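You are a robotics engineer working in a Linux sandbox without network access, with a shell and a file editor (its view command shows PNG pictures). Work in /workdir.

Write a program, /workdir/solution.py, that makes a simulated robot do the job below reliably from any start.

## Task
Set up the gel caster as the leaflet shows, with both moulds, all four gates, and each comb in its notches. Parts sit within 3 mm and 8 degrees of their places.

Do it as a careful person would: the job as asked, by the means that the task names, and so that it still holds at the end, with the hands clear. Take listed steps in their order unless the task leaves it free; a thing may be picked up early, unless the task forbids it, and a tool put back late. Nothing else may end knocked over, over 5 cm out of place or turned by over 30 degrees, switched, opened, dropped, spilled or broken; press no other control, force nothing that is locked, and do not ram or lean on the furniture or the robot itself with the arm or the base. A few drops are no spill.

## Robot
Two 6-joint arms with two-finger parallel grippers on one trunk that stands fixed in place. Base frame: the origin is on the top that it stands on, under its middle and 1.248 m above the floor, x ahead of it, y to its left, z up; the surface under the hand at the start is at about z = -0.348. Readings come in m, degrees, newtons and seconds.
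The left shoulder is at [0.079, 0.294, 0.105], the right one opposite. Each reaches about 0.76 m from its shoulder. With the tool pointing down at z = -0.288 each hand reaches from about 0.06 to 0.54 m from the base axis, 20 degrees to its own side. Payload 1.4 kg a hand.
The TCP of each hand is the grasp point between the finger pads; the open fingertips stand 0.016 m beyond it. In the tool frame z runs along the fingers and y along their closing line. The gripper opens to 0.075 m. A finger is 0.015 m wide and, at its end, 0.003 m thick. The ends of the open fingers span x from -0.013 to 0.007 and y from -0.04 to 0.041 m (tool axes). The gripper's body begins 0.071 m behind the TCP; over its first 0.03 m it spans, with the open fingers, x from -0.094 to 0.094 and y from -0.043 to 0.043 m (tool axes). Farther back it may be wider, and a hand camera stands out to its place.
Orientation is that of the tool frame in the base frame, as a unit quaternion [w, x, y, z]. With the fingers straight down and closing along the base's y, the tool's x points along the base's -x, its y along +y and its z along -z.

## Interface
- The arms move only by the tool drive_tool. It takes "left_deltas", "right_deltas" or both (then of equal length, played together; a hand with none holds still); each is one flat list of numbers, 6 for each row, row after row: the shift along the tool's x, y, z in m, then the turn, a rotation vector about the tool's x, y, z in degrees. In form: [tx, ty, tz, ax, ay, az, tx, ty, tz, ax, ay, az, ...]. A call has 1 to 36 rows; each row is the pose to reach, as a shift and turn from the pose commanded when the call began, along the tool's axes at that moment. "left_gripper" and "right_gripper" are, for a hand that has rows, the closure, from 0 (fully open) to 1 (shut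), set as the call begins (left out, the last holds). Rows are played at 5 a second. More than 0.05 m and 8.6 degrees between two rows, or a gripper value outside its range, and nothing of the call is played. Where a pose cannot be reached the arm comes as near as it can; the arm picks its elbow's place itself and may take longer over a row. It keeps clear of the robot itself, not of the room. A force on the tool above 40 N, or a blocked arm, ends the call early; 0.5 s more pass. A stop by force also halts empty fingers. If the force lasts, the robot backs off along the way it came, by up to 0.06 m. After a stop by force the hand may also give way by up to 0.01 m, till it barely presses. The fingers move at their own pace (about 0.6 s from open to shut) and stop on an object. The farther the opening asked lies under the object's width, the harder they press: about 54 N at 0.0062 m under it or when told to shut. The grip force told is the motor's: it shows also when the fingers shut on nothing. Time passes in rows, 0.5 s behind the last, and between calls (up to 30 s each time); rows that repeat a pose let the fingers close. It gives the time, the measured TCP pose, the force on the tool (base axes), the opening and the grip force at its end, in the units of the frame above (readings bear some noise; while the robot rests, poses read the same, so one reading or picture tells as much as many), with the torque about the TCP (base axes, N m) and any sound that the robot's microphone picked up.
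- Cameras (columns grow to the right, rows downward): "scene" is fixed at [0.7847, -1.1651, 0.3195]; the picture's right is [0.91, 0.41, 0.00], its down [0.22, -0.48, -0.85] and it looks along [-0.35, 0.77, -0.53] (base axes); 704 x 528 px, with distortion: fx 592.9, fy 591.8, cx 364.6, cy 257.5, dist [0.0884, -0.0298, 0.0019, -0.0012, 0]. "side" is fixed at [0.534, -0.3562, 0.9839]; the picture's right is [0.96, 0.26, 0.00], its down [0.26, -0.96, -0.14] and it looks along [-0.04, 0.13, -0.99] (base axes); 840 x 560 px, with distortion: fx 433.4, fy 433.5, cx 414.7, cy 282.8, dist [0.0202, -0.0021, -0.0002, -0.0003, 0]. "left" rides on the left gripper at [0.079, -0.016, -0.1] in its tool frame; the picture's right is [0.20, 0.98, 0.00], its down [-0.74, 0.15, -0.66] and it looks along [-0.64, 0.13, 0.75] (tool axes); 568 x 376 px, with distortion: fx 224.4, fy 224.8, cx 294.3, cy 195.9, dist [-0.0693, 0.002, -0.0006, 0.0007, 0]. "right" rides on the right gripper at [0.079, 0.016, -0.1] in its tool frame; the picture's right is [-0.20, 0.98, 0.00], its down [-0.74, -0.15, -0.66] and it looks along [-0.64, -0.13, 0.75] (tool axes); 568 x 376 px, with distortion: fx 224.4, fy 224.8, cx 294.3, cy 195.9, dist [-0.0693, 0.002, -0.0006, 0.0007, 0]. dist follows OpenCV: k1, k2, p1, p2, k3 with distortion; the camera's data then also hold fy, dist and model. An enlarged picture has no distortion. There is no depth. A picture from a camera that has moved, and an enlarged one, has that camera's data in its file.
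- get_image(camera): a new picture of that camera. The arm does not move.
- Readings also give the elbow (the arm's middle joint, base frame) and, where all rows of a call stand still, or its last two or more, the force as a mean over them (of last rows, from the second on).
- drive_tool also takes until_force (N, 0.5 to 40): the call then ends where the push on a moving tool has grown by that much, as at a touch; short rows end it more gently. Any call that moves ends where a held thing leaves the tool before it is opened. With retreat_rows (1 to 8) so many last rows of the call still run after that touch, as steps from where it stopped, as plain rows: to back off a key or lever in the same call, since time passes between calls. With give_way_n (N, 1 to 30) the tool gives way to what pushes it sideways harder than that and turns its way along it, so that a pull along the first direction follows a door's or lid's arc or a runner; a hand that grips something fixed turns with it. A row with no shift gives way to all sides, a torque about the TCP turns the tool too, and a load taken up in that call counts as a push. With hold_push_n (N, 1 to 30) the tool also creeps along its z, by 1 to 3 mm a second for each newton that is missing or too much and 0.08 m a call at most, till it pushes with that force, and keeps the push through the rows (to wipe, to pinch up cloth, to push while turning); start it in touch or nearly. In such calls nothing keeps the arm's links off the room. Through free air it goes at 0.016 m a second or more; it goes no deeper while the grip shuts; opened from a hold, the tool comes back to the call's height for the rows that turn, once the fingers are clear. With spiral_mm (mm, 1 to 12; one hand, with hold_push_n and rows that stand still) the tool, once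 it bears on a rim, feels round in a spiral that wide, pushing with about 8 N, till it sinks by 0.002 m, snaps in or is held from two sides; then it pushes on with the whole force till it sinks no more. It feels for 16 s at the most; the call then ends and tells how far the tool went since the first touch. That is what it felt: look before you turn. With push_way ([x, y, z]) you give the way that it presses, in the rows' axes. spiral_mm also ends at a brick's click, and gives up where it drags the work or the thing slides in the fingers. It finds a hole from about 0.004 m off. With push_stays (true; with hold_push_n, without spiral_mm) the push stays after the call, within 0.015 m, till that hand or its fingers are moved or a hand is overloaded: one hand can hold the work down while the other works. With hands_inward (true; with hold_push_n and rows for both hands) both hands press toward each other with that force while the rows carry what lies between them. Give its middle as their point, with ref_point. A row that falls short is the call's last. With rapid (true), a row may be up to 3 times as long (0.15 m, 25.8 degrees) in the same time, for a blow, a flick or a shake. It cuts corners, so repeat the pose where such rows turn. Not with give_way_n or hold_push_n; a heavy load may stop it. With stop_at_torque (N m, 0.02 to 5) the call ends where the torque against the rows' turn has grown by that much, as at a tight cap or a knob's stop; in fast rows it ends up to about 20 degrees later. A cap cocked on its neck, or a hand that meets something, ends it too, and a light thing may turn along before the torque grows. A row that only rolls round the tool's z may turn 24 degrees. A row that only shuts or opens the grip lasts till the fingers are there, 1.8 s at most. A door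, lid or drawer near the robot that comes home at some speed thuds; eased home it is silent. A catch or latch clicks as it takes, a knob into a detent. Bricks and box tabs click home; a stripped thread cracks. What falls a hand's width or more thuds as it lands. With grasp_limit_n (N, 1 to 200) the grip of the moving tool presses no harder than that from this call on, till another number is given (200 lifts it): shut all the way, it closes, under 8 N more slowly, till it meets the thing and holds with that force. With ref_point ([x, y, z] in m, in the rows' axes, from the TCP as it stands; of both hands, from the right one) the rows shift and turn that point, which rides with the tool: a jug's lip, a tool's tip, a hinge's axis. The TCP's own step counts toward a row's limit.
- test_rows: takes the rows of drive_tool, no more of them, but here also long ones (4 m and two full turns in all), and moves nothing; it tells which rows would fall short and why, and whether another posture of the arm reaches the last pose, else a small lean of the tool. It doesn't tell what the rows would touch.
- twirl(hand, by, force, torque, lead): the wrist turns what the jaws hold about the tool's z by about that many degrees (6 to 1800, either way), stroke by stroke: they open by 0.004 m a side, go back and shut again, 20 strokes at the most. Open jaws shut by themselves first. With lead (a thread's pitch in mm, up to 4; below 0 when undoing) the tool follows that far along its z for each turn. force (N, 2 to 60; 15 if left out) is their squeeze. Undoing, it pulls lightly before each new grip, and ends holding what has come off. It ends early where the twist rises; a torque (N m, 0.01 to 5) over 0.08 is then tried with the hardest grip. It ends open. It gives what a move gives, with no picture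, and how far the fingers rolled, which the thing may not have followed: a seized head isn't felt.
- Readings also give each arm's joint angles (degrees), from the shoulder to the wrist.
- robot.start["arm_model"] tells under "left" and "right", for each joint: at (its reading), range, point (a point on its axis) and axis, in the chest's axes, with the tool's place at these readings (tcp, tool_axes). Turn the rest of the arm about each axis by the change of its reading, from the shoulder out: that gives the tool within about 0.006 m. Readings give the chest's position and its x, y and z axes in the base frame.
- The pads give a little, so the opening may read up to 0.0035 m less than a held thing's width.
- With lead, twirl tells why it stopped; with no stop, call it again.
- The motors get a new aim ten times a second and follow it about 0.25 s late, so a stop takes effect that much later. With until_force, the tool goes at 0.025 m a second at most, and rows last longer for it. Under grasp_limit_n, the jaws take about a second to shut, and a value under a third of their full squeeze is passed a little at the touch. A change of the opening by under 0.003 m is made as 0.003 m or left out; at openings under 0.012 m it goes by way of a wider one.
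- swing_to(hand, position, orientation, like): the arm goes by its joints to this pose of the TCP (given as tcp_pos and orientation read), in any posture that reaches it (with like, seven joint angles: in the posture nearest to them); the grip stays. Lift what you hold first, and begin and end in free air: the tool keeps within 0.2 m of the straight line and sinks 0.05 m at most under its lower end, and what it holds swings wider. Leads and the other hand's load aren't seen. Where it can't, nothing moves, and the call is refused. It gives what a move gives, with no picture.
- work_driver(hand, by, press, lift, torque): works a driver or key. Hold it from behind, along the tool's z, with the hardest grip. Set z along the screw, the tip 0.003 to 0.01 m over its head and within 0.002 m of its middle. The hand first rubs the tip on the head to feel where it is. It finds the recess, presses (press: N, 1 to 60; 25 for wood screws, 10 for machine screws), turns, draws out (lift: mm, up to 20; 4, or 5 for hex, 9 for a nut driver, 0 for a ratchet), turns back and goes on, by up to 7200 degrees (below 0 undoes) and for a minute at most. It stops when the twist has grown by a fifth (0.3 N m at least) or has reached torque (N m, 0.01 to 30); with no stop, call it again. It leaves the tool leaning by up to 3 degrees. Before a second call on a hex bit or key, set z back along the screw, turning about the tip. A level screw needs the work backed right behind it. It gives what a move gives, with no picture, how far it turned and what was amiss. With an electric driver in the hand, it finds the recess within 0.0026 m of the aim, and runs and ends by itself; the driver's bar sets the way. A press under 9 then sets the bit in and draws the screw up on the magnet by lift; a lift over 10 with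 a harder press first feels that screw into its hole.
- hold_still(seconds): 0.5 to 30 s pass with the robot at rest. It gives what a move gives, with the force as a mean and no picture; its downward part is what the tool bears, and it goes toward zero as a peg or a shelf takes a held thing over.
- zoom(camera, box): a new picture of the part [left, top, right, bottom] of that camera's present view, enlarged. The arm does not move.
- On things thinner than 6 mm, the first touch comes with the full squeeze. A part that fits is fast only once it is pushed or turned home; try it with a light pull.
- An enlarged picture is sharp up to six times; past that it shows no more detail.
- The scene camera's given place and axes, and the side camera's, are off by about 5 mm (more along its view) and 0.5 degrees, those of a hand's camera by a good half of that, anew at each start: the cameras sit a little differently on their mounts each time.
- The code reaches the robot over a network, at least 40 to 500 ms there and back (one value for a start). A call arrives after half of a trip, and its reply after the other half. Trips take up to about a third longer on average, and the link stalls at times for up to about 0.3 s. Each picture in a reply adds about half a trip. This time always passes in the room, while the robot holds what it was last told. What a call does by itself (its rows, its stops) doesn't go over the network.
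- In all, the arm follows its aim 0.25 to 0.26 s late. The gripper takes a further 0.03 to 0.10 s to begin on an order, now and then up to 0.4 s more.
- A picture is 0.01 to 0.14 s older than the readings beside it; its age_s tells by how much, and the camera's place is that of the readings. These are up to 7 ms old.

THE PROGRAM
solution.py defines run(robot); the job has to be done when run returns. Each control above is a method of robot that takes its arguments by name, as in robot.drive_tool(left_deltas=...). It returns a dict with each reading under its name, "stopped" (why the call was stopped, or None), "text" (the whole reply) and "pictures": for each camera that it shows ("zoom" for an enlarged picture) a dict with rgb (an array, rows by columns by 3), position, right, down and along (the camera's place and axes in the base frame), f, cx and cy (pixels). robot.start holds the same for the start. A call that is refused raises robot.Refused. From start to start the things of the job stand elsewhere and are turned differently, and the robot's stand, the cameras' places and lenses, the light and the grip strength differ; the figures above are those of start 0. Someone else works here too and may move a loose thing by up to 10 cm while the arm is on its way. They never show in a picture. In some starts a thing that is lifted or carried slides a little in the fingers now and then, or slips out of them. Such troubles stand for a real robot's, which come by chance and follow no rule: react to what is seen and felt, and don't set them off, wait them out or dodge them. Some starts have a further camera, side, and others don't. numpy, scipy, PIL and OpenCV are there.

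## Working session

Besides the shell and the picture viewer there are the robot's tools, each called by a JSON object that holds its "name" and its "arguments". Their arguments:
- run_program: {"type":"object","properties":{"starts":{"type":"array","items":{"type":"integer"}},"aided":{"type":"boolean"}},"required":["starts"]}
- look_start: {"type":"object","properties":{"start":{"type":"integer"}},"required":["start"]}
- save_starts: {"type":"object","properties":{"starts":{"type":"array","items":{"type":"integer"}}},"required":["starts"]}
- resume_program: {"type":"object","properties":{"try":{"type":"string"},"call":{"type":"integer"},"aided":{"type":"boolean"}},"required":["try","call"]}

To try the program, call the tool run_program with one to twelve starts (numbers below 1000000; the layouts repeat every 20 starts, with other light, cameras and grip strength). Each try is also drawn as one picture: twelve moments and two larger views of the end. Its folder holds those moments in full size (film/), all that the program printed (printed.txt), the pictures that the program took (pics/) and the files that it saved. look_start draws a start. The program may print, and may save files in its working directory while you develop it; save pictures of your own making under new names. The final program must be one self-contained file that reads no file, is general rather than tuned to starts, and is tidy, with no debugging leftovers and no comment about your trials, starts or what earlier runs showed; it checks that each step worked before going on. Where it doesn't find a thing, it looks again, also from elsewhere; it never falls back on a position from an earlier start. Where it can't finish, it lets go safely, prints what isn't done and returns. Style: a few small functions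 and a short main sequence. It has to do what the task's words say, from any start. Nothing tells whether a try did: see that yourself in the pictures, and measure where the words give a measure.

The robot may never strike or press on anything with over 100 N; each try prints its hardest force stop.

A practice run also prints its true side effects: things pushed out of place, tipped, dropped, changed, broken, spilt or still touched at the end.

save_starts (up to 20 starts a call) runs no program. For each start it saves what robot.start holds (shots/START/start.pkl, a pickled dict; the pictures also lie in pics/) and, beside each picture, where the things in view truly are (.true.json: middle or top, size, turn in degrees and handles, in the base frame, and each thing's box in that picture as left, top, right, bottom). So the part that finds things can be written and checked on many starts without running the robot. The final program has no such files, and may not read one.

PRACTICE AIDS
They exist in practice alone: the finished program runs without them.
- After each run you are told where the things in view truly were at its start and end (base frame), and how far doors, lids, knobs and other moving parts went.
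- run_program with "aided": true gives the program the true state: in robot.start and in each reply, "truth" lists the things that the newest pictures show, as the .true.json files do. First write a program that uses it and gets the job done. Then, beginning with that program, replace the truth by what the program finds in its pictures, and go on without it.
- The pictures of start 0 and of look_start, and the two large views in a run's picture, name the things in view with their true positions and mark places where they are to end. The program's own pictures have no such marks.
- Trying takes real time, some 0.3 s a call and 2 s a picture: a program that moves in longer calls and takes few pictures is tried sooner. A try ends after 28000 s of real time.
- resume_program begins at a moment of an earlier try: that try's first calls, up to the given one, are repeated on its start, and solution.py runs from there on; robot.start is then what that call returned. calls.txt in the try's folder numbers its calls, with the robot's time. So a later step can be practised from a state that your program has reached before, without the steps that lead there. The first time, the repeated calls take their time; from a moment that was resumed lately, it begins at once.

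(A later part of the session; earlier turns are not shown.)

View /workdir/v/a.png

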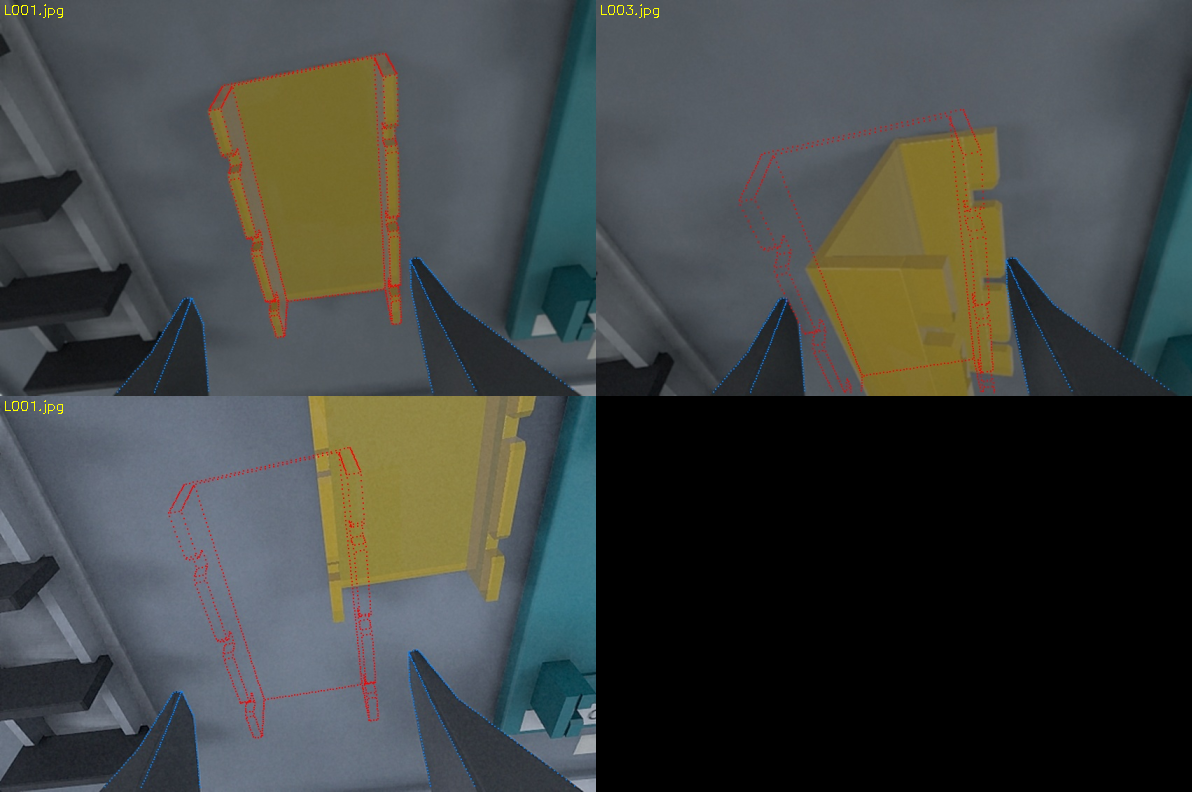

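```bash
cd /workdir && wc -l main.py dbg.py && sed -n 1,420p main.py
```

```text
  623 main.py
   91 dbg.py
  714 total
"""Set up the gel caster: two moulds, four gates, four combs."""
import itertools

import cv2
import numpy as np
from numpy.linalg import inv, norm
from scipy.ndimage import maximum_filter
from scipy.optimize import linear_sum_assignment
from scipy.spatial import ConvexHull
from scipy.spatial.transform import Rotation

MM, DEG = 0.001, np.pi / 180
UNITS = np.array([MM] * 3 + [DEG] * 3)
MATCH = 0.55  # the share of a shape's edges that a picture has to show


class Trouble(Exception):
    """A step did not work."""


class Dropped(Trouble):
    """A part left the fingers."""


class Lost(Trouble):
    """A thing is not where it was."""


# ---------------------------------------------------------------- poses

def pose(xyz=(0, 0, 0), turn=(0, 0, 0)):
    T = np.eye(4)
    T[:3, :3] = Rotation.from_rotvec(turn).as_matrix()
    T[:3, 3] = xyz
    return T


def at(x=0, y=0, z=0, rx=0, ry=0, rz=0):
    """A pose from millimetres and degrees."""
    return pose(*np.split(UNITS * (x, y, z, rx, ry, rz), 2))


def twist(T):
    return np.r_[T[:3, 3], Rotation.from_matrix(T[:3, :3]).as_rotvec()]


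def gap(a, b):
    """Pose b as seen from pose a, in millimetres and degrees."""
    return twist(inv(a) @ b) / UNITS


def apply(T, points):
    return points @ T[:3, :3].T + T[:3, 3]


def raised(T, height):
    return at(z=height) @ T


# ---------------------------------------------------------------- shapes (mm)

class Shape:
    """A union of convex solids, with points sampled along its edges."""

    def __init__(self, solids, step=2.0, rounding=0.0):
        self.rounding = rounding * MM
        solids = [np.array(s, float) * MM for s in solids]
        hulls = [np.unique(ConvexHull(s).equations.round(7) + 0.0, axis=0) for s in solids]
        self.corners = np.vstack(solids)
        self.planes = np.tile([0, 0, 0, -1.0], (len(hulls), max(map(len, hulls)), 1))
        samples = []
        for k, (corners, planes) in enumerate(zip(solids, hulls)):
            self.planes[k, :len(planes)] = planes
            on = abs(corners @ planes[:, :3].T + planes[:, 3]) < 1e-6
            for i, j in itertools.combinations(range(len(corners)), 2):
                faces, span = planes[on[i] & on[j], :3], corners[j] - corners[i]
                count = round(norm(span) / (step * MM))
                if len(faces) == 2:
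                    samples += [[corners[i] + span * (n + 0.5) / count, span / norm(span), *faces]
                                for n in range(count)]
        samples = np.array(samples)
        outward = np.linalg.pinv(samples[:, 2:]) * 0.05 * MM
        filled = sum(self.contains(samples[:, 0] + outward @ side) * 1
                     for side in ((1, 1), (1, -1), (-1, 1)))
        self.edges = samples[filled % 2 == 0]

    def contains(self, points):
        return (self.planes[..., :3] @ points.T + self.planes[..., 3:] < 0).all(1).any(0)

    def outline(self, eye):
        """The edge points, moved out to where the rounded edges are seen from the eye."""
        points, normals = self.edges[:, 0], self.edges[:, 2:]
        facing = (normals * (eye - points)[:, None]).sum(2)
        mix = np.where(facing.prod(1, keepdims=True) < 0, abs(facing[:, ::-1]), 1)
        outward = (normals * mix[..., None]).sum(1)
        return points + self.rounding * outward / norm(outward, axis=1, keepdims=True)

    def hides(self, points, eye):
        """Which points this shape covers as seen from the eye."""
        start = self.planes[..., :3] @ points.T + self.planes[..., 3:] + 0.02 * MM
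        end = (self.planes[..., :3] @ eye + self.planes[..., 3])[..., None]
        with np.errstate(divide="ignore", invalid="ignore"):
            t = start / (start - end)
        enter = np.where(start > 0, np.where(end < 0, t, 2), 0).max(1)
        leave = np.where((start <= 0) & (end > 0), t, 1).min(1)
        return (enter < leave).any(0)


def box(xs, ys, zs):
    return list(itertools.product(xs, ys, zs))


def both(value):
    return -value, value


def notched_wall(xs, length, notches, foot, top):
    """A wall along y with 8 mm deep notches, their mouths chamfered."""
    solids = [box(xs, both(length), (foot, top - 8))]
    ends = [-length, *(y + s for y in notches for s in both(2.85)), length]
    for y0, y1 in zip(ends[::2], ends[1::2]):
        tooth = box(xs, (y0, y1), (top - 8,))
        for y, inward in ((y0, 1.5), (y1, -1.5)):
            free = abs(y) == length
            tooth += box(xs, (y,), (top,)) if free else (
                box(xs, (y,), (top - 1.5,)) + box(xs, (y + inward,), (top,)))
        solids.append(tooth)
    return solids


def caster_shape():
    solids = [box(both(107.15), (-87.45, 69.35), (3.4, 13.75))]
    for bay, end in itertools.product(both(BAY), both(1)):
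        solids.append(box((bay - 30, bay + 30), (end * 50.4, end * 56.3), (13, 16.7)))
        for side in both(1):
            post = [box((34.8, 41), (41.5, 65.5), (13,)) + box((34.8,), (41.5, 65.5), (36.5,))
                    + box((36.3, 41), (41.5, 65.5), (38,))]
            for slot, mouth, far in ((50.7, 49.2, 41.5), (56.3, 57.8, 65.5)):
                post.append(box((29.6, 34.8), (slot, far), (13,)) + box((29.6, 34.8), (slot,), (36.5,))
                            + box((29.6, 34.8), (mouth, far), (38,)))
            solids += [np.array(s) * (side, end, 1) + (bay, 0, 0) for s in post]
    return Shape(solids)


def mould_shape():
    walls = [s for side in both(1) for s in notched_wall((side * 25, side * 29), 50, (-32, 0, 32), 1.2, 30)]
    return Shape([box(both(25), both(50), (1.2, 3.9))] + walls, 1.5)


def rack_shape(top):
    walls = [s for side in both(1) for s in notched_wall((side * 25, side * 30), 80, RACK_SLOTS, 2, top)]
    return Shape([box(both(35.4), both(84.5), (0.4, 2.7))] + walls)


def finger_shape(side):
    levels = [box((6.5, back), (side * inner, side * outer), (z,)) for z, back, inner, outer in
              ((15.5, -5.15, -0.15, 2.88), (-11.3, -29, 0.74, 7.45), (-46.5, -59.4, 2.94, 21.8), (-70, -60, 3, 24))]
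    return Shape([a + b for a, b in zip(levels, levels[1:])], 1.0)


BAY, RACK_SLOTS = 56, (-66, -22, 22, 66)
SHAPES = {
    "caster": caster_shape(),
    "mould": mould_shape(),
    "gate": Shape([box(both(34), both(2.35), (1.6, 32.4)) + box(both(32.4), both(2.35), (0, 34))], 1.0),
    "fine comb": Shape([box(both(36.2), both(1.7), (0.8, 27.2))], 1.0, 0.8),
    "gate rack": rack_shape(20),
    "comb rack": rack_shape(32),
    "finger+": finger_shape(1),
    "finger-": finger_shape(-1),
}
SHAPES["coarse comb"] = SHAPES["fine comb"]


class Thing:
    def __init__(self, kind, T):
        self.kind, self.shape, self.pose = kind, SHAPES[kind], T
        self.height = (self.shape.corners[:, 2].max() + self.shape.rounding) / MM
        self.thickness = 58 if kind == "mould" else 5
        self.base = self


# ---------------------------------------------------------------- seeing

class View:
    """A picture without distortion, and the pose of its camera."""

    def __init__(self, picture):
        self.rgb, self.f = picture["rgb"], picture["f"]
        self.centre = np.array([picture["cx"], picture["cy"]])
        if "dist" in picture:
            K, square = (np.array([[self.f, 0, picture["cx"]], [0, fy, picture["cy"]], [0, 0, 1]])
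                         for fy in (picture["fy"], self.f))
            self.rgb = cv2.undistort(self.rgb, K, np.array(picture["dist"], float), None, square)
        self.size = np.array(self.rgb.shape[1::-1])
        axes = np.array([picture[k] for k in ("right", "down", "along")]).T
        self.pose = pose(picture["position"], Rotation.from_matrix(axes).as_rotvec())
        self.tone = cv2.GaussianBlur(10 * np.sqrt(self.rgb.astype(np.float32) + 4), (0, 0), 0.8)

    def project(self, points):
        local = apply(inv(self.pose), points)
        return self.f * local[..., :2] / np.maximum(local[..., 2:], 1e-3) + self.centre

    def shows(self, points, cover):
        """Indices of the points that lie in the picture and are not covered."""
        pixels = self.project(points)
        keep = np.flatnonzero(((pixels > 3) & (pixels < self.size - 4)).all(1))
        for thing in cover:
            back = inv(thing.pose)
            keep = keep[~thing.shape.hides(apply(back, points[keep]), apply(back, self.pose[:3, 3]))]
        return keep

    def edges(self, things, cover=()):
        """The things' visible edge points and their directions, in the room."""
        points = np.vstack([apply(t.pose, t.shape.outline((inv(t.pose) @ self.pose)[:3, 3])) for t in things])
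        ways = np.vstack([t.shape.edges[:, 1] @ t.pose[:3, :3].T for t in things])
        keep = self.shows(points, [*things, *cover])
        return points[keep], ways[keep]

    def trace(self, points, ways):
        """Where edge points fall in the picture, and the unit normals of their edges."""
        pixels = self.project(points)
        along = self.project(points + 1e-4 * ways) - pixels
        along /= norm(along, axis=1, keepdims=True) + 1e-12
        return pixels, along[:, ::-1] * (-1, 1)

    def edge_maps(self):
        """How much each pixel stands out as an edge, for eight directions."""
        smooth = cv2.GaussianBlur(self.tone, (0, 0), 1.0)
        du, dv = (cv2.Sobel(smooth, -1, *d) / 8 for d in ((1, 0), (0, 1)))
        slopes = [norm(du * np.cos(a) + dv * np.sin(a), axis=2) for a in np.arange(8) * np.pi / 8]
        maps = []
        for k in range(8):
            edge = np.maximum(slopes[k] - 0.7 * slopes[k - 4], 0).astype(np.float32)
            edge = cv2.GaussianBlur(edge / (edge + 1.5), (0, 0), 2.0)
            maps.append(np.pad((edge - cv2.blur(edge, (31, 31)))[1:-1, 1:-1], 1))
        return np.array(maps)

    def offsets(self, pixels, across, blur):
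        """Distance along each normal to the picture's edges nearby, and how sure it is."""
        steps = np.arange(-int(3 * blur) - 4, int(3 * blur) + 5)
        line = pixels[:, None] + steps[:, None] * across[:, None]
        along = (across[:, ::-1] * (-1, 1))[:, None]
        tone = sum(sample(self.tone, line + s * along) for s in range(-2, 3)) / 5
        slope = norm(tone[:, 2:] - tone[:, :-2], axis=2) / 2
        a, b, c = slope[:, :-2], slope[:, 1:-1], slope[:, 2:]
        where = steps[2:-2] + 0.5 * (a - c) / np.minimum(a - 2 * b + c, -1e-6)
        weight = ((b > a) & (b >= c) & (b > 0.9)) * b / (b + 3) * np.exp(-0.5 * (where / blur) ** 2)
        total = weight.sum(1)
        return (weight * where).sum(1) / (total + 1e-9), total / (total + 0.15)


def sample(image, pixels):
    u, v = np.moveaxis(pixels.astype(np.float32), -1, 0)
    return cv2.remap(image, u, v, cv2.INTER_LINEAR, borderMode=cv2.BORDER_REPLICATE)


def fit(view, things, cover, frame, spread, blur=4.0, start=np.eye(4)):
    """The rigid motion that lays the things' edges on the picture's, and the share that match.

    spread tells how far (mm, degrees) they may be off along and about the axes of frame.
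    """
    stiff = np.diag((UNITS * spread) ** -2.0)
    motion, score = start, 0.0
    for blur in np.geomspace(blur, 1.0, 4):
        points, ways = view.edges([Thing(t.kind, motion @ t.pose) for t in things], cover)
        if len(points) < 20:
            return start, 0.0
        for _ in range(3):
            pixels, across = view.trace(points, ways)
            offset, sure = view.offsets(pixels, across, blur)
            nudges = [frame @ pose(*np.split(e, 2)) @ inv(frame) for e in 1e-6 * np.eye(6)]
            J = np.array([((view.project(apply(n, points)) - pixels) * across).sum(1) for n in nudges]) * 1e6
            weighted = J * sure / (3 * blur ** 2)
            pull = weighted @ offset - stiff @ twist(inv(frame) @ motion @ frame)
            step = frame @ pose(*np.split(np.linalg.solve(weighted @ J.T + stiff, pull), 2)) @ inv(frame)
            motion, points, ways = step @ motion, apply(step, points), ways @ step[:3, :3].T
            score = sure.mean()
    return motion, score


def guesses(view, things, cover, frame, reach, count):
    """The motions within reach (mm, degrees, in frame) that best lay the edges on the picture's."""
    points, ways = (a[::1 + len(a) // 300] for a in view.edges(things, cover))
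    if len(points) < 20:
        return [np.eye(4)]
    pixels, across = view.trace(points, ways)
    axes = []
    for limit, way in zip(reach, np.eye(6)):
        pace = norm(view.project(apply(frame @ at(*way) @ inv(frame), points)) - pixels, axis=1).mean()
        half = round(limit * pace / 4)
        axes.append(np.linspace(-limit, limit, 2 * half + 1) if half else [0])
    grid = np.stack(np.meshgrid(*axes, indexing="ij"), -1)
    moves = (grid * UNITS).reshape(-1, 6)
    motions = np.tile(np.eye(4), (len(moves), 1, 1))
    motions[:, :3, :3], motions[:, :3, 3] = Rotation.from_rotvec(moves[:, 3:]).as_matrix(), moves[:, :3]
    motions = frame @ motions @ inv(frame)
    maps, votes = view.edge_maps(), []
    bins = np.round(np.arctan2(across[:, 1], across[:, 0]) * 8 / np.pi).astype(int) % 8
    for batch in np.array_split(inv(view.pose) @ motions, 1 + len(motions) // 2000):
        x, y, z = np.moveaxis((batch[:, :3, :3] @ points.T + batch[:, :3, 3:]).astype(np.float32), 1, 0)
        u, v = (np.clip(view.f * w / z + c + 0.5, 0, n - 1).astype(int)
                for w, c, n in zip((x, y), view.centre, view.size))
        votes.append(maps[bins, v, u].mean(1))
    votes = np.concatenate(votes).reshape(grid.shape[:-1])
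    peaks = np.flatnonzero(votes == maximum_filter(votes, 5))
    return motions[peaks[np.argsort(-votes.ravel()[peaks])[:count]]]


def search(view, things, cover, frame, spread, reach, count=5):
    """Like fit, from the best few guesses."""
    fits = [fit(view, things, cover, frame, spread, 4, start)
            for start in guesses(view, things, cover, frame, reach, count)]
    return max(fits, key=lambda found: found[1])


# ---------------------------------------------------------------- the arms

class Hand:
    """One arm. Its pose is the reading, corrected by what its camera last saw."""

    SLACK = np.array([0.4, 0.8, 0.8, 1.4, 1.2, 1.2]) * DEG

    def __init__(self, robot, name):
        self.robot, self.name, self.reply = robot, name, robot.start
        self.side = 1 if name == "left" else -1
        self.shift, self.turn = np.zeros(3), np.eye(3)
        self.home = self.read
        self.eye = inv(self.home) @ View(robot.start["pictures"][name]).pose
        self.held = None
        model = {key: np.array(value) for key, value in robot.start["arm_model"][name].items()}
        real = norm(model["axis"], axis=1) > 0.5
        self.axes = model["axis"][real] / norm(model["axis"][real], axis=1, keepdims=True)
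        self.pivots = model["point"][real] + robot.start["chest position"]
        self.zero, self.limits = model["at"][real] * DEG, model["range"][real] * DEG

    @property
    def read(self):
        w, *xyz = self.reply[self.name + "_orientation"]
        return pose(self.reply[self.name + "_tcp_pos"], Rotation.from_quat([*xyz, w]).as_rotvec())

    @property
    def pose(self):
        T = self.read
        T[:3, :3], T[:3, 3] = self.turn @ T[:3, :3], T[:3, 3] + self.shift
        return T

    @pose.setter
    def pose(self, T):
        self.shift, self.turn = T[:3, 3] - self.read[:3, 3], T[:3, :3] @ self.read[:3, :3].T

    @property
    def width(self):
        return self.reply[self.name + "_grip_width"] / MM

    def as_read(self, T):
        T = T.copy()
        T[:3, :3], T[:3, 3] = self.turn.T @ T[:3, :3], T[:3, 3] - self.shift
        return T

    def forward(self, angles):
        """The tool's pose as it would read at these joint angles, and the Jacobian there."""
        turns = Rotation.from_rotvec(self.axes * (angles - self.zero)[:, None]).as_matrix()
        T, pivots, axes = np.eye(4), [], []
        for pivot, axis, turn in zip(self.pivots, self.axes, turns):
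            pivots.append(apply(T, pivot))
            axes.append(T[:3, :3] @ axis)
            T[:3] = T[:3] @ np.r_[np.c_[turn, pivot - turn @ pivot], [[0, 0, 0, 1]]]
        T = T @ self.home
        return T, np.c_[np.cross(axes, T[:3, 3] - pivots), axes].T

    def solve(self, goal):
        """Joint angles for a pose and their least distance from a limit, in degrees."""
        goal, angles = self.as_read(goal), self.limits.mean(1) * (0, 1, 1, 1, 1, 0) + (0, 0.6, 0, 0.6, 0, 0)
        for _ in range(20):
            T, J = self.forward(angles)
            miss = np.r_[goal[:3, 3] - T[:3, 3], twist(goal @ inv(T))[3:]]
            if norm(miss) < 1e-5:
                return angles, np.minimum(angles - self.limits[:, 0], self.limits[:, 1] - angles).min() / DEG
            step = np.linalg.solve(J.T @ J + 1e-5 * np.eye(6), J.T @ miss)
            angles = angles + step / max(1, norm(step) / 0.5)
        return angles, -90.0

    def drive(self, path, **options):
        """Play poses as rows, the last one twice."""
        rows = [gap(self.read, T) * (MM, MM, MM, 1, 1, 1) for T in [*path, path[-1]]]
        self.reply = self.robot.drive_tool(**{self.name + "_deltas": np.ravel(rows).tolist()}, **options)
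        if self.held and self.width < self.held.thickness - 3:
            raise Dropped(f"the {self.held.kind} slipped out of the {self.name} hand")

    def line(self, end, speed):
        way = gap(self.read, end)
        count = int(min(28, max(1, norm(way[:3]) / speed + 0.99, norm(way[3:]) / 4.5 + 0.99)))
        return [self.read @ at(*way * (1 - np.cos(np.pi * n / count)) / 2) for n in range(1, count + 1)]

    def step(self, goal, speed=20):
        """Go straight to a pose, at about so many millimetres a row."""
        self.drive(self.line(self.as_read(goal), speed))

    def ease(self, goal):
        """Come down to a pose with each joint turning one set way, so friction acts alike each time."""
        angles, room = self.solve(goal)
        if room < 1:
            raise Trouble(f"the {self.name} hand cannot reach")
        down = np.linalg.solve(self.forward(angles)[1], [0, 0, -10 * MM, 0, 0, 0])
        back = np.where(down > -0.3 * DEG, 1, -1) * np.clip(abs(down), self.SLACK, 4 * DEG)
        path = [self.forward(angles - share * back)[0] for share in (1, 0.7, 0.45, 0.25, 0.1, 0)]
        self.drive(self.line(path[0], 15) + path)

    def move(self, goal, speed=20):
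        for _ in range(4):
            self.step(goal, speed)
            miss = gap(self.pose, goal)
            if norm(miss[:3]) < 12 and norm(miss[3:]) < 4:
                return
        raise Trouble(f"the {self.name} hand does not get where it should")

    def open(self, width, force=200):
        self.drive([self.read], **{self.name + "_gripper": 1 - width / 75}, grasp_limit_n=force)
```

```bash
cd /workdir && sed -n 420,900p main.py; cat dbg.py
```

```text
    def fingers(self):
        return [Thing("finger" + sign, self.pose @ at(y=side * self.width / 2))
                for sign, side in (("+", 1), ("-", -1))]

    def load(self):
        """The held part, where it is now."""
        self.held.pose = self.pose @ self.grip
        return self.held

    def picture(self, area=(0.27, 0.08, 0.77, 0.6)):
        height, width = self.robot.start["pictures"][self.name]["rgb"].shape[:2]
        corners = np.round(np.array(area) * (width, height, width, height)).astype(int).tolist()
        view = View(self.robot.zoom(camera=self.name, box=corners)["pictures"]["zoom"])
        view.pose = self.pose @ self.eye
        return view

    def calibrate(self):
        """Find the camera's place on the hand from the open fingers."""
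        view = self.picture((0.33, 0.3, 0.71, 0.68))
        motion, score = search(view, self.fingers(), (), self.pose, [3] * 3 + [0.3] * 3, (6, 6, 0, 0, 0, 0))
        self.eye = inv(self.pose) @ inv(motion) @ view.pose
        return score

    def orient(self, view, things, reach=None):
        """Correct the hand's pose by things that stand still; tell how well they match."""
        cover, frame = self.fingers() + ([self.load()] if self.held else []), pose(self.pose[:3, 3])
        if reach:
            motion, score = search(view, things, cover, frame, [15] * 3 + [4] * 3, reach)
        else:
            motion, score = fit(view, things, cover, frame, [2] * 3 + [0.7] * 3)
        if score > MATCH:
            self.pose = inv(motion) @ self.pose
            view.pose = self.pose @ self.eye
        return score

    def inspect(self, view, cover):
        """Measure how the held part sits in the fingers; search for it if it has slid."""
        part, cover = Thing(self.held.kind, self.pose @ self.taken), [*cover, *self.fingers()]
        motion, score = fit(view, [part], cover, self.pose, (1, 0.3, 1, 0.4, 0.7, 0.4))
        if score < self.match - 0.03:
            slid, better = search(view, [part], cover, self.pose, (8, 0.3, 8, 0.4, 12, 0.4), (12, 0, 12, 0, 25, 0))
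            if better > score + 0.03:
                motion, score = slid, better
                x, _, z, _, ry, _ = gap(np.eye(4), inv(self.pose) @ slid @ self.pose)
                self.taken = at(x, 0, z, 0, ry, 0) @ self.taken
        self.grip, self.match = inv(self.pose) @ motion @ part.pose, max(score, 0.7)
        return score


# ---------------------------------------------------------------- handling

SEATS = [("mould", at(x, 0, 14)) for x in both(BAY)]
SEATS += [("gate", at(x, y, 17)) for x in both(BAY) for y in both(53.5)]
SEATS += [("coarse comb", at(-BAY, 32, 36)), ("fine comb", at(-BAY, 0, 36)),
          ("fine comb", at(BAY, 32, 36)), ("coarse comb", at(BAY, 0, 36))]


def grasp(part, turn, lean):
    """The tool's pose on a part: across a mould's walls, or on a plate's faces."""
    across = 90 if part.kind == "mould" else 0
    return at(z=part.height - 10, rz=across + turn) @ at(ry=180 + lean) @ at(z=-8)


class Job:
    def __init__(self, robot):
        self.robot = robot
        self.hands = [Hand(robot, "left"), Hand(robot, "right")]
        self.caster, self.things, self.seated = None, [], {}

    def group(self, base):
        return [t for t in self.things if t.base is base]

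    def plan(self, part, seat):
        """The hand, grasp and turn of the seat that leave the joints room with the least lean."""
        options = []
        for hand, turn, flip in itertools.product(self.hands, (0, 180), (0, 180)):
            goal = seat @ at(rz=flip)
            if abs(gap(part.pose, goal)[5]) > 120:
                continue
            way = norm(part.pose[:2, 3] - goal[:2, 3]) + norm(part.pose[:2, 3] - hand.pivots[0, :2])
            for lean in range(-5, -40, -5):
                grip = grasp(part, turn, lean)
                room = min(hand.solve(raised(T @ grip, lift))[1] for T in (part.pose, goal) for lift in (-12, 60))
                options.append((max(0, 14 - room) * 5 - lean + 10 * way, hand, grip, goal))
                if room > 14:
                    break
        return min(options, key=lambda option: option[0])

    def choose(self, stage):
        """Share out the parts of a stage among its free seats; the hardest move comes first."""
        seats = [n for n, (kind, _) in enumerate(SEATS) if stage in kind and n not in self.seated]
        parts = [t for t in self.things if t.kind in {SEATS[n][0] for n in seats} and t not in self.seated.values()]
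        plans = [[(*self.plan(part, self.caster.pose @ SEATS[n][1]), part, n) if part.kind == SEATS[n][0] else (1e4,)
                  for part in parts] for n in seats]
        pairs = zip(*linear_sum_assignment([[plan[0] ** 2 for plan in row] for row in plans]))
        cost, *best = max((plans[i][j] for i, j in pairs), key=lambda plan: plan[0])
        if cost > 110:
            raise Trouble(f"no hand reaches a {stage} and its place")
        return best

    def travel(self, hand, goal):
        """Go up, across over all the things, and down to a pose."""
        tops = [apply(t.pose, t.shape.corners)[:, 2].max() for t in self.things if t is not hand.held]
        floor = max(tops) / MM + (65 if hand.held else 45)
        if hand.pose[2, 3] / MM < floor - 5:
            hand.move(raised(hand.pose, floor - hand.pose[2, 3] / MM), 15)
        hand.move(raised(goal, max(0, floor - goal[2, 3] / MM)), 25)
        hand.ease(goal)

    def park(self, hand):
        """Wait high over this hand's end of the kit."""
        x, y, z = self.caster.pose[:3, 3] / MM
        goal = at(min(x, 330), y + hand.side * 320, max(z + 150, 100), ry=180)
        if norm(gap(hand.pose, goal)[:3]) > 30:
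            self.travel(hand, goal)

    def look(self, hand, base, reach=None):
        """Place the hand by a base and what sits in it, and the held part in the hand."""
        view = hand.picture()
        score = hand.orient(view, self.group(base), reach)
        if score < MATCH and not reach:
            score = hand.orient(view, self.group(base), (15, 15, 6, 0, 0, 3))
        if score < MATCH:
            raise Lost(base)
        if hand.held:
            hand.inspect(view, self.group(base))
        return view

    def measure(self, hand, view, part):
        """Fit one part that stands in a base; tell how well it matches."""
        cover = [t for t in self.group(part.base) if t is not part] + hand.fingers()
        motion, score = fit(view, [part], cover, part.pose, (1.5, 0.5, 0.5, 2, 0.7, 1))
        part.pose = motion @ part.pose
        return score

    def pick(self, hand, part, grip):
        mould = part.kind == "mould"
        hand.open(75 if mould else 24)
        self.travel(hand, raised(part.pose @ grip, 45))
        self.look(hand, part.base, (38, 38, 6, 0, 0, 6))
        for _ in range(4):
            hand.ease(part.pose @ grip)
            self.measure(hand, self.look(hand, part.base), part)
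            miss = gap(part.pose @ grip, hand.pose)
            if (abs(miss) < (3, 2 if mould else 1.2, 2.5, 1.5, 2, 1.5)).all():
                break
        hand.open(0, 20 if mould else 35)
        if abs(hand.width - part.thickness) > 3:
            raise Trouble(f"the fingers did not close on the {part.kind}")
        x, _, z, _, ry, _ = gap(part.pose @ grip, hand.pose)
        hand.held, hand.match, part.base = part, 1.0, None
        hand.grip = hand.taken = inv(grip @ at(x, 0, z, 0, ry, 0))
        hand.step(raised(hand.pose, 30), 8)

    def insert(self, hand, goal):
        """Line the held part up over its seat and lower it in; tell whether it went home."""
        for _ in range(6):
            hand.ease(raised(goal, 28.5) @ inv(hand.grip))
            self.look(hand, self.caster)
            if (abs(gap(raised(goal, 28.5), hand.load().pose)) < (1, 1, 2.5, 1.5, 2, 1)).all():
                break
        for lift in (20.5, 13, 5.5, -2.5):
            part, grip = hand.load().pose, hand.grip
            miss = gap(part, raised(goal, lift)) * (0.6, 0.6, 1, 0.5, 0.3, 0.5)
            hand.step(part @ at(*miss) @ inv(grip), 3)
            self.look(hand, self.caster)
            if gap(goal, hand.load().pose)[2] > lift + 4 or abs(gap(grip, hand.grip)[4]) > 4:
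                return False
        return True

    def place(self, hand, goal):
        part = hand.held
        self.travel(hand, raised(goal, 45) @ inv(hand.grip))
        self.look(hand, self.caster, (30, 30, 6, 0, 0, 6))
        for _ in range(5):
            if self.insert(hand, goal):
                break
            hand.step(raised(hand.pose, 36 - gap(goal, hand.load().pose)[2]), 6)
            self.look(hand, self.caster)
        else:
            raise Trouble(f"the {part.kind} does not go in")
        hand.held, part.base, part.pose = None, self.caster, goal
        hand.open(75 if part.kind == "mould" else 22)
        hand.step(raised(hand.pose, 32), 8)
        score = self.measure(hand, self.look(hand, self.caster), part)
        if score < MATCH or (abs(gap(goal, part.pose)) > (2.6, 2, 2, 5, 4, 4)).any():
            raise Trouble(f"the {part.kind} is not in its seat")


def run(robot):
    job = Job(robot)
    for hand in job.hands:
        hand.calibrate()
    job.survey()
    for stage in ("mould", "gate", "comb"):
        while any(stage in kind and n not in job.seated for n, (kind, _) in enumerate(SEATS)):
            hand, grip, goal, part, n = job.choose(stage)
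            job.park(job.hands[hand is job.hands[0]])
            job.pick(hand, part, grip)
            job.place(hand, goal)
            job.seated[n] = part
    for hand in job.hands:
        job.park(hand)
"""dev wrapper: logging, overlays, truth survey"""
import glob, json, time, pickle, os
import numpy as np, cv2
import main as m
from main import *
np.set_printoptions(formatter={'float':lambda v:'%.1f'%v},linewidth=200)
NAMES={'gel mould':'mould','casting gate':'gate','fine comb':'fine comb','coarse comb':'coarse comb'}
S=dict(drives=[],looks=[],n=0,truth=[],calls=0,save=True)
def true_thing(t):
    kind=NAMES.get(t['name'])
    if kind is None: return None
    dz={'mould':-15,'gate':-17}.get(kind,-5.5)
    return Thing(kind,pose(t['centre'])@at(rz=t['yaw'])@at(z=dz))
def truth_survey(job):
    tr=job.robot.start['truth']; tr=tr['things'] if isinstance(tr,dict) else tr
    parts=[p for p in map(true_thing,tr) if p]
    ms=[p for p in parts if p.kind=='mould']; gs=[p for p in parts if p.kind=='gate']
    C=ms[0].pose.copy(); C[:3,3]=np.mean([p.pose[:3,3] for p in ms],0)
    if (inv(C)@gs[0].pose)[0,3]>0: C=C@at(rz=180)
    job.caster=Thing('caster',C); gr=Thing('gate rack',C@at(-320,10)); cr=Thing('comb rack',C@at(320,10))
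    for p in parts:
        if p.kind=='gate': p.base=gr
        elif 'comb' in p.kind: p.base=cr
    job.things=[job.caster,gr,cr]+parts
def draw(view,groups,cover=(),scale=1.5):
    img=(255*(view.rgb[:,:,::-1]/255.)**0.7).astype(np.uint8); img=cv2.resize(img,None,fx=scale,fy=scale,interpolation=cv2.INTER_CUBIC)
    everything=[t for g in groups for t in g]+list(cover)
    for g,col in zip(groups,((0,0,255),(0,255,0),(255,128,0),(255,0,255))):
        if not g: continue
        P,_=view.edges(g,[t for t in everything if t not in g])
        for u,v in view.project(P):
            x,y=int(round((u+.5)*scale-.5)),int(round((v+.5)*scale-.5)); img[y:y+2,x:x+2]=col
    return img
import builtins
def log(*a):
    with open('log.txt','a') as f: builtins.print(*a,file=f)
def say(*a): log(*a); builtins.print(*a)
class Spy:
    def __init__(s,robot): s.r=robot; s.start=robot.start; s.Refused=robot.Refused
    def __getattr__(s,name):
        f=getattr(s.r,name)
        def g(**kw):
            out=f(**kw); S['calls']+=1
            if out.get('truth'): S['truth']=out['truth']['things'] if isinstance(out['truth'],dict) else out['truth']
            if name=='drive_tool':
                h='left' if 'left_deltas' in kw else 'right'; d=np.reshape(kw[h+'_deltas'],(-1,6))
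                extra=[l for l in out['text'].split('\n') if not l.startswith(('left_','right_','time_s','chest','truth')) and 'joints allow' not in l]
                log(f"   #{S['calls']} t{out['time_s']:.0f} {h[0]} rows {len(d)} d",d[-1]*[1e3,1e3,1e3,1,1,1],'F',np.array(out[h+'_contact_force']),'w %.1f g %.0f'%(out[h+'_grip_width']*1e3,out[h+'_grip_force']),out['stopped'] or '',' '.join(extra)[:300])
                if out['stopped'] or extra: S['notes'].append(f"#{S['calls']} {out['stopped']} {' '.join(extra)[:120]}")
            return out
        return g
def wrap(cls,name,before=None,after=None):
    f=getattr(cls,name)
    def g(*a,**k):
        if before: before(*a,**k)
        out=f(*a,**k)
        if after: after(out,*a,**k)
        return out
    setattr(cls,name,g)
def true_of(kind,P):
    tt=[(norm(p.pose[:3,3]-P[:3,3]),p,t) for t in S['truth'] for p in [true_thing(t)] if p and p.kind==kind]
    if not tt: return ''
    _,p,t=min(tt,key=lambda a:a[0]); T=p.pose if abs(gap(P,p.pose)[5])<90 else p.pose@at(rz=180)
    h={'gate':17,'mould':15}.get(kind,5.5)
    return f" true-est {gap(P@at(z=h),T@at(z=h))[[0,1,2,5]]} tilt {t['tilt']}"
def after_orient(score,hand,view,things,*a,**k):
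    S['n']+=1
    log(f" L{S['n']} #{S['calls']} {hand.name[0]} {things[0].kind} sc {score:.2f} corr {np.r_[hand.shift*1e3,Rotation.from_matrix(hand.turn).as_rotvec()/DEG]}")
    S['scores'].append(score)
    pickle.dump(dict(jpg=cv2.imencode('.png',view.rgb)[1],f=view.f,centre=view.centre,cam=view.pose,hand=hand.name,pose=hand.pose,read=hand.read,eye=hand.eye,width=hand.width,held=hand.held and hand.held.kind,grip=getattr(hand,'grip',None),taken=getattr(hand,'taken',None),group=[(t.kind,t.pose) for t in things],truth=S['truth']),open(f"L{S['n']:03d}.pkl",'wb'))
    cv2.imwrite(f"L{S['n']:03d}.jpg",draw(view,[things,[hand.load()] if hand.held else [],hand.fingers()]))
def after_inspect(score,hand,view,cover,*a,**k):
    P=hand.load().pose
    log(f"    held {score:.2f} {gap(S.get('goal',P),P)} slid {gap(S['taken'],hand.grip)}"+true_of(hand.held.kind,P))
    cv2.imwrite(f"L{S['n']:03d}.jpg",draw(view,[cover,[hand.load()],hand.fingers()]))
def install(truth=True):
    S.update(notes=[],scores=[],t0=time.time(),c0=time.process_time())
    if truth: m.Job.survey=truth_survey
    wrap(m.Hand,'orient',after=after_orient); wrap(m.Hand,'inspect',after=after_inspect)
    wrap(m.Hand,'calibrate',after=lambda sc,h:log('calibrate',h.name,'%.2f'%sc))
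    wrap(m.Job,'measure',after=lambda sc,job,hand,view,part,*a:log(f"    measure {sc:.2f} {gap(S['goal'],part.pose)}"+true_of(part.kind,part.pose)))
    wrap(m.Job,'pick',before=lambda job,hand,part,grip,*a:(S.update(goal=part.pose),log('PICK',hand.name,part.kind,part.pose[:3,3]*1e3,'lean %.0f'%np.degrees(np.arcsin(grip[2,0])))))
    wrap(m.Job,'place',before=lambda job,hand,goal,*a:(S.update(goal=goal,taken=hand.taken),log('PLACE',hand.name,goal[:3,3]*1e3)))
    wrap(m.Job,'insert',after=lambda ok,job,hand,*a:ok or (log('JAM'),S['notes'].append(f"#{S['calls']} jam {hand.held.kind}")))
def go(robot,truth=True):
    install(truth)
    try: m.run(Spy(robot))
    except Trouble as e:
        say('TROUBLE',type(e).__name__,e if not isinstance(e,Lost) else e.args[0].kind,'at call',S['calls'])
        robot.get_image(camera='scene')
    say('notes',S['notes'][:12]); say('looks',S['n'],'min score %.2f median %.2f'%(min(S['scores']),np.median(S['scores'])),'real %.0f cpu %.0f'%(time.time()-S['t0'],time.process_time()-S['c0']))
```

```bash
cd /workdir && ls; ls shots/0 shots/0/pics; cat dev.py | head -60; cat cal.py | head -60; cat mont.py; for s in $(seq 0 19); do echo -n "$s: "; ls shots/$s/pics | grep png | tr '\n' ' '; echo; done
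```

```text
__pycache__
cad.py
cal.py
core.py
dbg.py
dev.py
exp_hop.py
main.py
main_v1.py
mont.py
pics
runs
shots
sol_dev.py
solution.py
start0
t1.py
t10.py
t11.py
t12.py
t13.py
t2.py
t3.py
t4.py
t5.py
t6.py
t7.py
t8.py
t9.py
v
shots/0:
pics
start.pkl

shots/0/pics:
000_left.json
000_left.png
000_left.true.json
000_right.json
000_right.png
000_right.true.json
000_scene.json
000_scene.png
000_scene.true.json
000_side.json
000_side.png
000_side.true.json
import numpy as np, pickle, os, sys, time, cv2, json
from scipy.spatial.transform import Rotation as Rot
np.set_printoptions(precision=4,suppress=True,linewidth=160)
def quat(R):
    q=Rot.from_matrix(R).as_quat(); return [float(q[3]),float(q[0]),float(q[1]),float(q[2])]
def qmat(q): return Rot.from_quat([q[1],q[2],q[3],q[0]]).as_matrix()
def tool(yaw,lean=0,roll=0):
    R0=np.diag([-1.,1,-1])
    return Rot.from_euler('z',yaw,degrees=True).as_matrix()@R0@Rot.from_euler('y',lean,degrees=True).as_matrix()@Rot.from_euler('x',roll,degrees=True).as_matrix()
def camR(p):
    R=np.array([p['right'],p['down'],p['along']]).T
    u,_,v=np.linalg.svd(R); return u@v
def proj(p,X):
    X=np.atleast_2d(X); c=(X-np.array(p['position']))@camR(p)
    x=c[:,:2]/c[:,2:]
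    if 'dist' in p:
        k1,k2,p1,p2,k3=p['dist']; r2=(x**2).sum(1)
        a,b=x.T; g=1+k1*r2+k2*r2**2+k3*r2**3
        x=np.c_[a*g+2*p1*a*b+p2*(r2+2*a*a),b*g+p1*(r2+2*b*b)+2*p2*a*b]
    return x*[p['f'],p.get('fy',p['f'])]+[p['cx'],p['cy']]
def loadpic(path):
    p=json.load(open(path.replace('.png','.json'))); p['rgb']=cv2.imread(path)[:,:,::-1].copy(); return p
def zoom_at(robot,cam,full,X,times):
    h,w=full['rgb'].shape[:2]; u,v=proj(full,X)[0]; a,b=w/times/2,h/times/2
    u=np.clip(u,a,w-a); v=np.clip(v,b,h-b)
    return robot.zoom(camera=cam,box=[int(u-a),int(v-b),int(u+a),int(v+b)])['pictures']['zoom']
class Rec:
    def __init__(s,robot,hand): s.robot=robot; s.hand=hand; s.log=[]; s.cmd=None
    def swing(s,p,R):
        s.r=s.robot.swing_to(hand=s.hand,position=list(map(float,p)),orientation=quat(R)); s.cmd=np.eye(4); s.cmd[:3,:3]=R; s.cmd[:3,3]=p
        s.r=s.robot.hold_still(seconds=0.6)
    def go(s,T,n=None,hold=2,**kw):
        D=np.linalg.inv(s.cmd)@T; d=np.r_[D[:3,3],np.degrees(Rot.from_matrix(D[:3,:3]).as_rotvec())]
        n=n or int(max(1,np.ceil(np.linalg.norm(d[:3])/0.02),np.ceil(np.linalg.norm(d[3:])/6)))
        rows=[d*(k+1)/n for k in range(n)]+[d]*hold
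        s.r=s.robot.drive_tool(**{s.hand+'_deltas':[float(x) for x in np.ravel(rows)]},**kw); s.cmd=T.copy()
    def shift(s,v,**kw):
        T=s.cmd.copy(); T[:3,3]+=v; s.go(T,**kw)
    def shot(s,tag,box):
        p=s.robot.zoom(camera=s.hand,box=box)['pictures']['zoom']
        s.log.append(dict(tag=tag,hand=s.hand,cmd=s.cmd.copy(),r={k:v for k,v in s.r.items() if k.startswith(s.hand)},pic=p))
from dev import loadpic
from cad import *
import glob,json,sys
np.set_printoptions(precision=3,suppress=True,linewidth=160)
def draw(view,bodies,others=(),scale=1,col=(0,0,255),img=None):
    if img is None:
        img=(255*(view.rgb[:,:,::-1]/255.)**0.7).astype(np.uint8); img=cv2.resize(img,None,fx=scale,fy=scale,interpolation=cv2.INTER_CUBIC)
    for P,D,_ in visible(view,bodies,others):
        for u,v in view.project(P):
            x,y=int(round((u+.5)*scale-.5)),int(round((v+.5)*scale-.5))
            img[y:y+1+(scale>1),x:x+1+(scale>1)]=col
    return img
def shift_search(view,bodies,reach,rolls=(0,)):
    vis=visible(view,bodies); P=np.vstack([v[0] for v in vis]); D=np.vstack([v[1] for v in vis])
    k=max(1,len(P)//500); P,D=P[::k],D[::k]
    uv,al,ac=normals2d(view,P,D)
    t=cv2.GaussianBlur(view.tone,(0,0),1.5)
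    gx=cv2.Sobel(t,-1,1,0)/8; gy=cv2.Sobel(t,-1,0,1)/8
    maps=[]
    for a in np.arange(8)*np.pi/8:
        g=np.linalg.norm(gx*np.cos(a)+gy*np.sin(a),axis=2)-0.7*np.linalg.norm(-gx*np.sin(a)+gy*np.cos(a),axis=2); g=np.maximum(g,0)
        m=cv2.GaussianBlur((g/(g+1.5)).astype(np.float32),(0,0),1.5); m-=cv2.GaussianBlur(m,(0,0),10)
        maps.append(np.pad(m,2*reach+60))
    best=(-1e9,)
    for r in rolls:
        c,s=np.cos(r),np.sin(r); mid=uv.mean(0); R=np.array([[c,-s],[s,c]])
        q=(uv-mid)@R.T+mid; b=np.round((np.arctan2(ac[:,1],ac[:,0])+r)/(np.pi/8)).astype(int)%8
        S=0
        for (x,y),k in zip(np.round(q).astype(int)+2*reach+60,b): S=S+maps[k][y-reach:y+reach+1,x-reach:x+reach+1]
        i=np.unravel_index(S.argmax(),S.shape)
        if S[i]>best[0]: best=(S[i],q+[i[1]-reach,i[0]-reach])
    a=np.c_[(best[1]-view.centre)/view.f,np.ones(len(P))]; b=np.c_[(uv-view.centre)/view.f,np.ones(len(P))]
    a/=np.linalg.norm(a,axis=1,keepdims=True); b/=np.linalg.norm(b,axis=1,keepdims=True)
    R=Rotation.align_vectors(b,a)[0]
    view.pose=view.pose@pose(turn=R.as_rotvec())
def measure(view,bodies,sig,others=()):
    vis=visible(view,bodies,others); P=np.vstack([v[0] for v in vis]); D=np.vstack([v[1] for v in vis])
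    uv,al,ac=normals2d(view,P,D)
    d,s=edge_peaks(edge_profile(view,uv,al,ac,int(3*sig+3)))
    w=s*np.exp(-0.5*(d/sig)**2); W=w.sum(1)
    r=(w*d).sum(1)/(W+1e-9)
    return vis,P,uv,ac,r,W/(W+0.15)
def camjac(view,P,ac):
    J=[]; T=view.pose; u0=view.project(P)
    for k in range(6):
        e=np.zeros(6); e[k]=1e-6; view.pose=T@pose(e[:3],e[3:]); J.append(((view.project(P)-u0)*ac).sum(1)/1e-6)
    view.pose=T; return np.array(J).T
def fitcam(view,bodies,sigs=(8,8,6,6,4,4,3,3,2,2,1.5,1.5,1.2,1.2),prior=(0.01,3*DEG),others=()):
    T0=view.pose.copy(); I=np.diag([1/prior[0]**2]*3+[1/prior[1]**2]*3)
    for sig in sigs:
        vis,P,uv,ac,r,w=measure(view,bodies,sig,others); J=camjac(view,P,ac); ww=w/sig**2/3
        x=np.linalg.solve(J.T@(ww[:,None]*J)+I,J.T@(ww*r)-I@twist(inv(T0)@view.pose))
        view.pose=view.pose@pose(x[:3],x[3:])
    return w.mean(),np.sqrt((w*r*r).sum()/w.sum())
def layout(start):
    th={}
    for f in glob.glob(f'/workdir/shots/{start%20}/pics/*.true.json'):
        for t in json.load(open(f))['things']: th[(t['name'],tuple(t['centre']))]=t
    m=[t for t in th.values() if t['name']=='gel mould']
    c=np.mean([t['centre'] for t in m],0)-[0,0,0.015]
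import sys,cv2,numpy as np
def mont(files,out,cols=2,scale=1.0,gamma=1.0):
    ims=[cv2.imread(f) if isinstance(f,str) else f for f in files]
    ims=[cv2.resize(i,None,fx=scale,fy=scale,interpolation=cv2.INTER_AREA if scale<1 else cv2.INTER_CUBIC) for i in ims]
    h=max(i.shape[0] for i in ims); w=max(i.shape[1] for i in ims)
    rows=(len(ims)+cols-1)//cols
    M=np.zeros((rows*h,cols*w,3),np.uint8)
    for k,i in enumerate(ims):
        if gamma!=1: i=(255*(i/255.)**gamma).astype(np.uint8)
        M[k//cols*h:k//cols*h+i.shape[0],k%cols*w:k%cols*w+i.shape[1]]=i
        if isinstance(files[k],str): cv2.putText(M,files[k].split('/')[-1],(k%cols*w+3,k//cols*h+14),0,0.45,(0,255,255),1)
    cv2.imwrite(out,M)
if __name__=='__main__':
    mont(sys.argv[5:],sys.argv[1],int(sys.argv[2]),float(sys.argv[3]),float(sys.argv[4]))
0: 000_left.png 000_right.png 000_scene.png 000_side.png 
1: 000_left.png 000_right.png 000_scene.png 000_side.png 
2: 000_left.png 000_right.png 000_scene.png 000_side.png 
3: 000_left.png 000_right.png 000_scene.png 000_side.png 
4: 000_left.png 000_right.png 000_scene.png 000_side.png 
5: 000_left.png 000_right.png 000_scene.png 000_side.png 
6: 000_left.png 000_right.png 000_scene.png 000_side.png 
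7: 000_left.png 000_right.png 000_scene.png 000_side.png 
8: 000_left.png 000_right.png 000_scene.png 000_side.png 
9: 000_left.png 000_right.png 000_scene.png 000_side.png 
10: 000_left.png 000_right.png 000_scene.png 000_side.png 
11: 000_left.png 000_right.png 000_scene.png 000_side.png 
12: 000_left.png 000_right.png 000_scene.png 000_side.png 
13: 000_left.png 000_right.png 000_scene.png 000_side.png 
14: 000_left.png 000_right.png 000_scene.png 000_side.png 
15: 000_left.png 000_right.png 000_scene.png 000_side.png 
16: 000_left.png 000_right.png 000_scene.png 000_side.png 
17: 000_left.png 000_right.png 000_scene.png 000_side.png 
18: 000_left.png 000_right.png 000_scene.png 000_side.png 
19: 000_left.png 000_right.png 000_scene.png 000_side.png 
```

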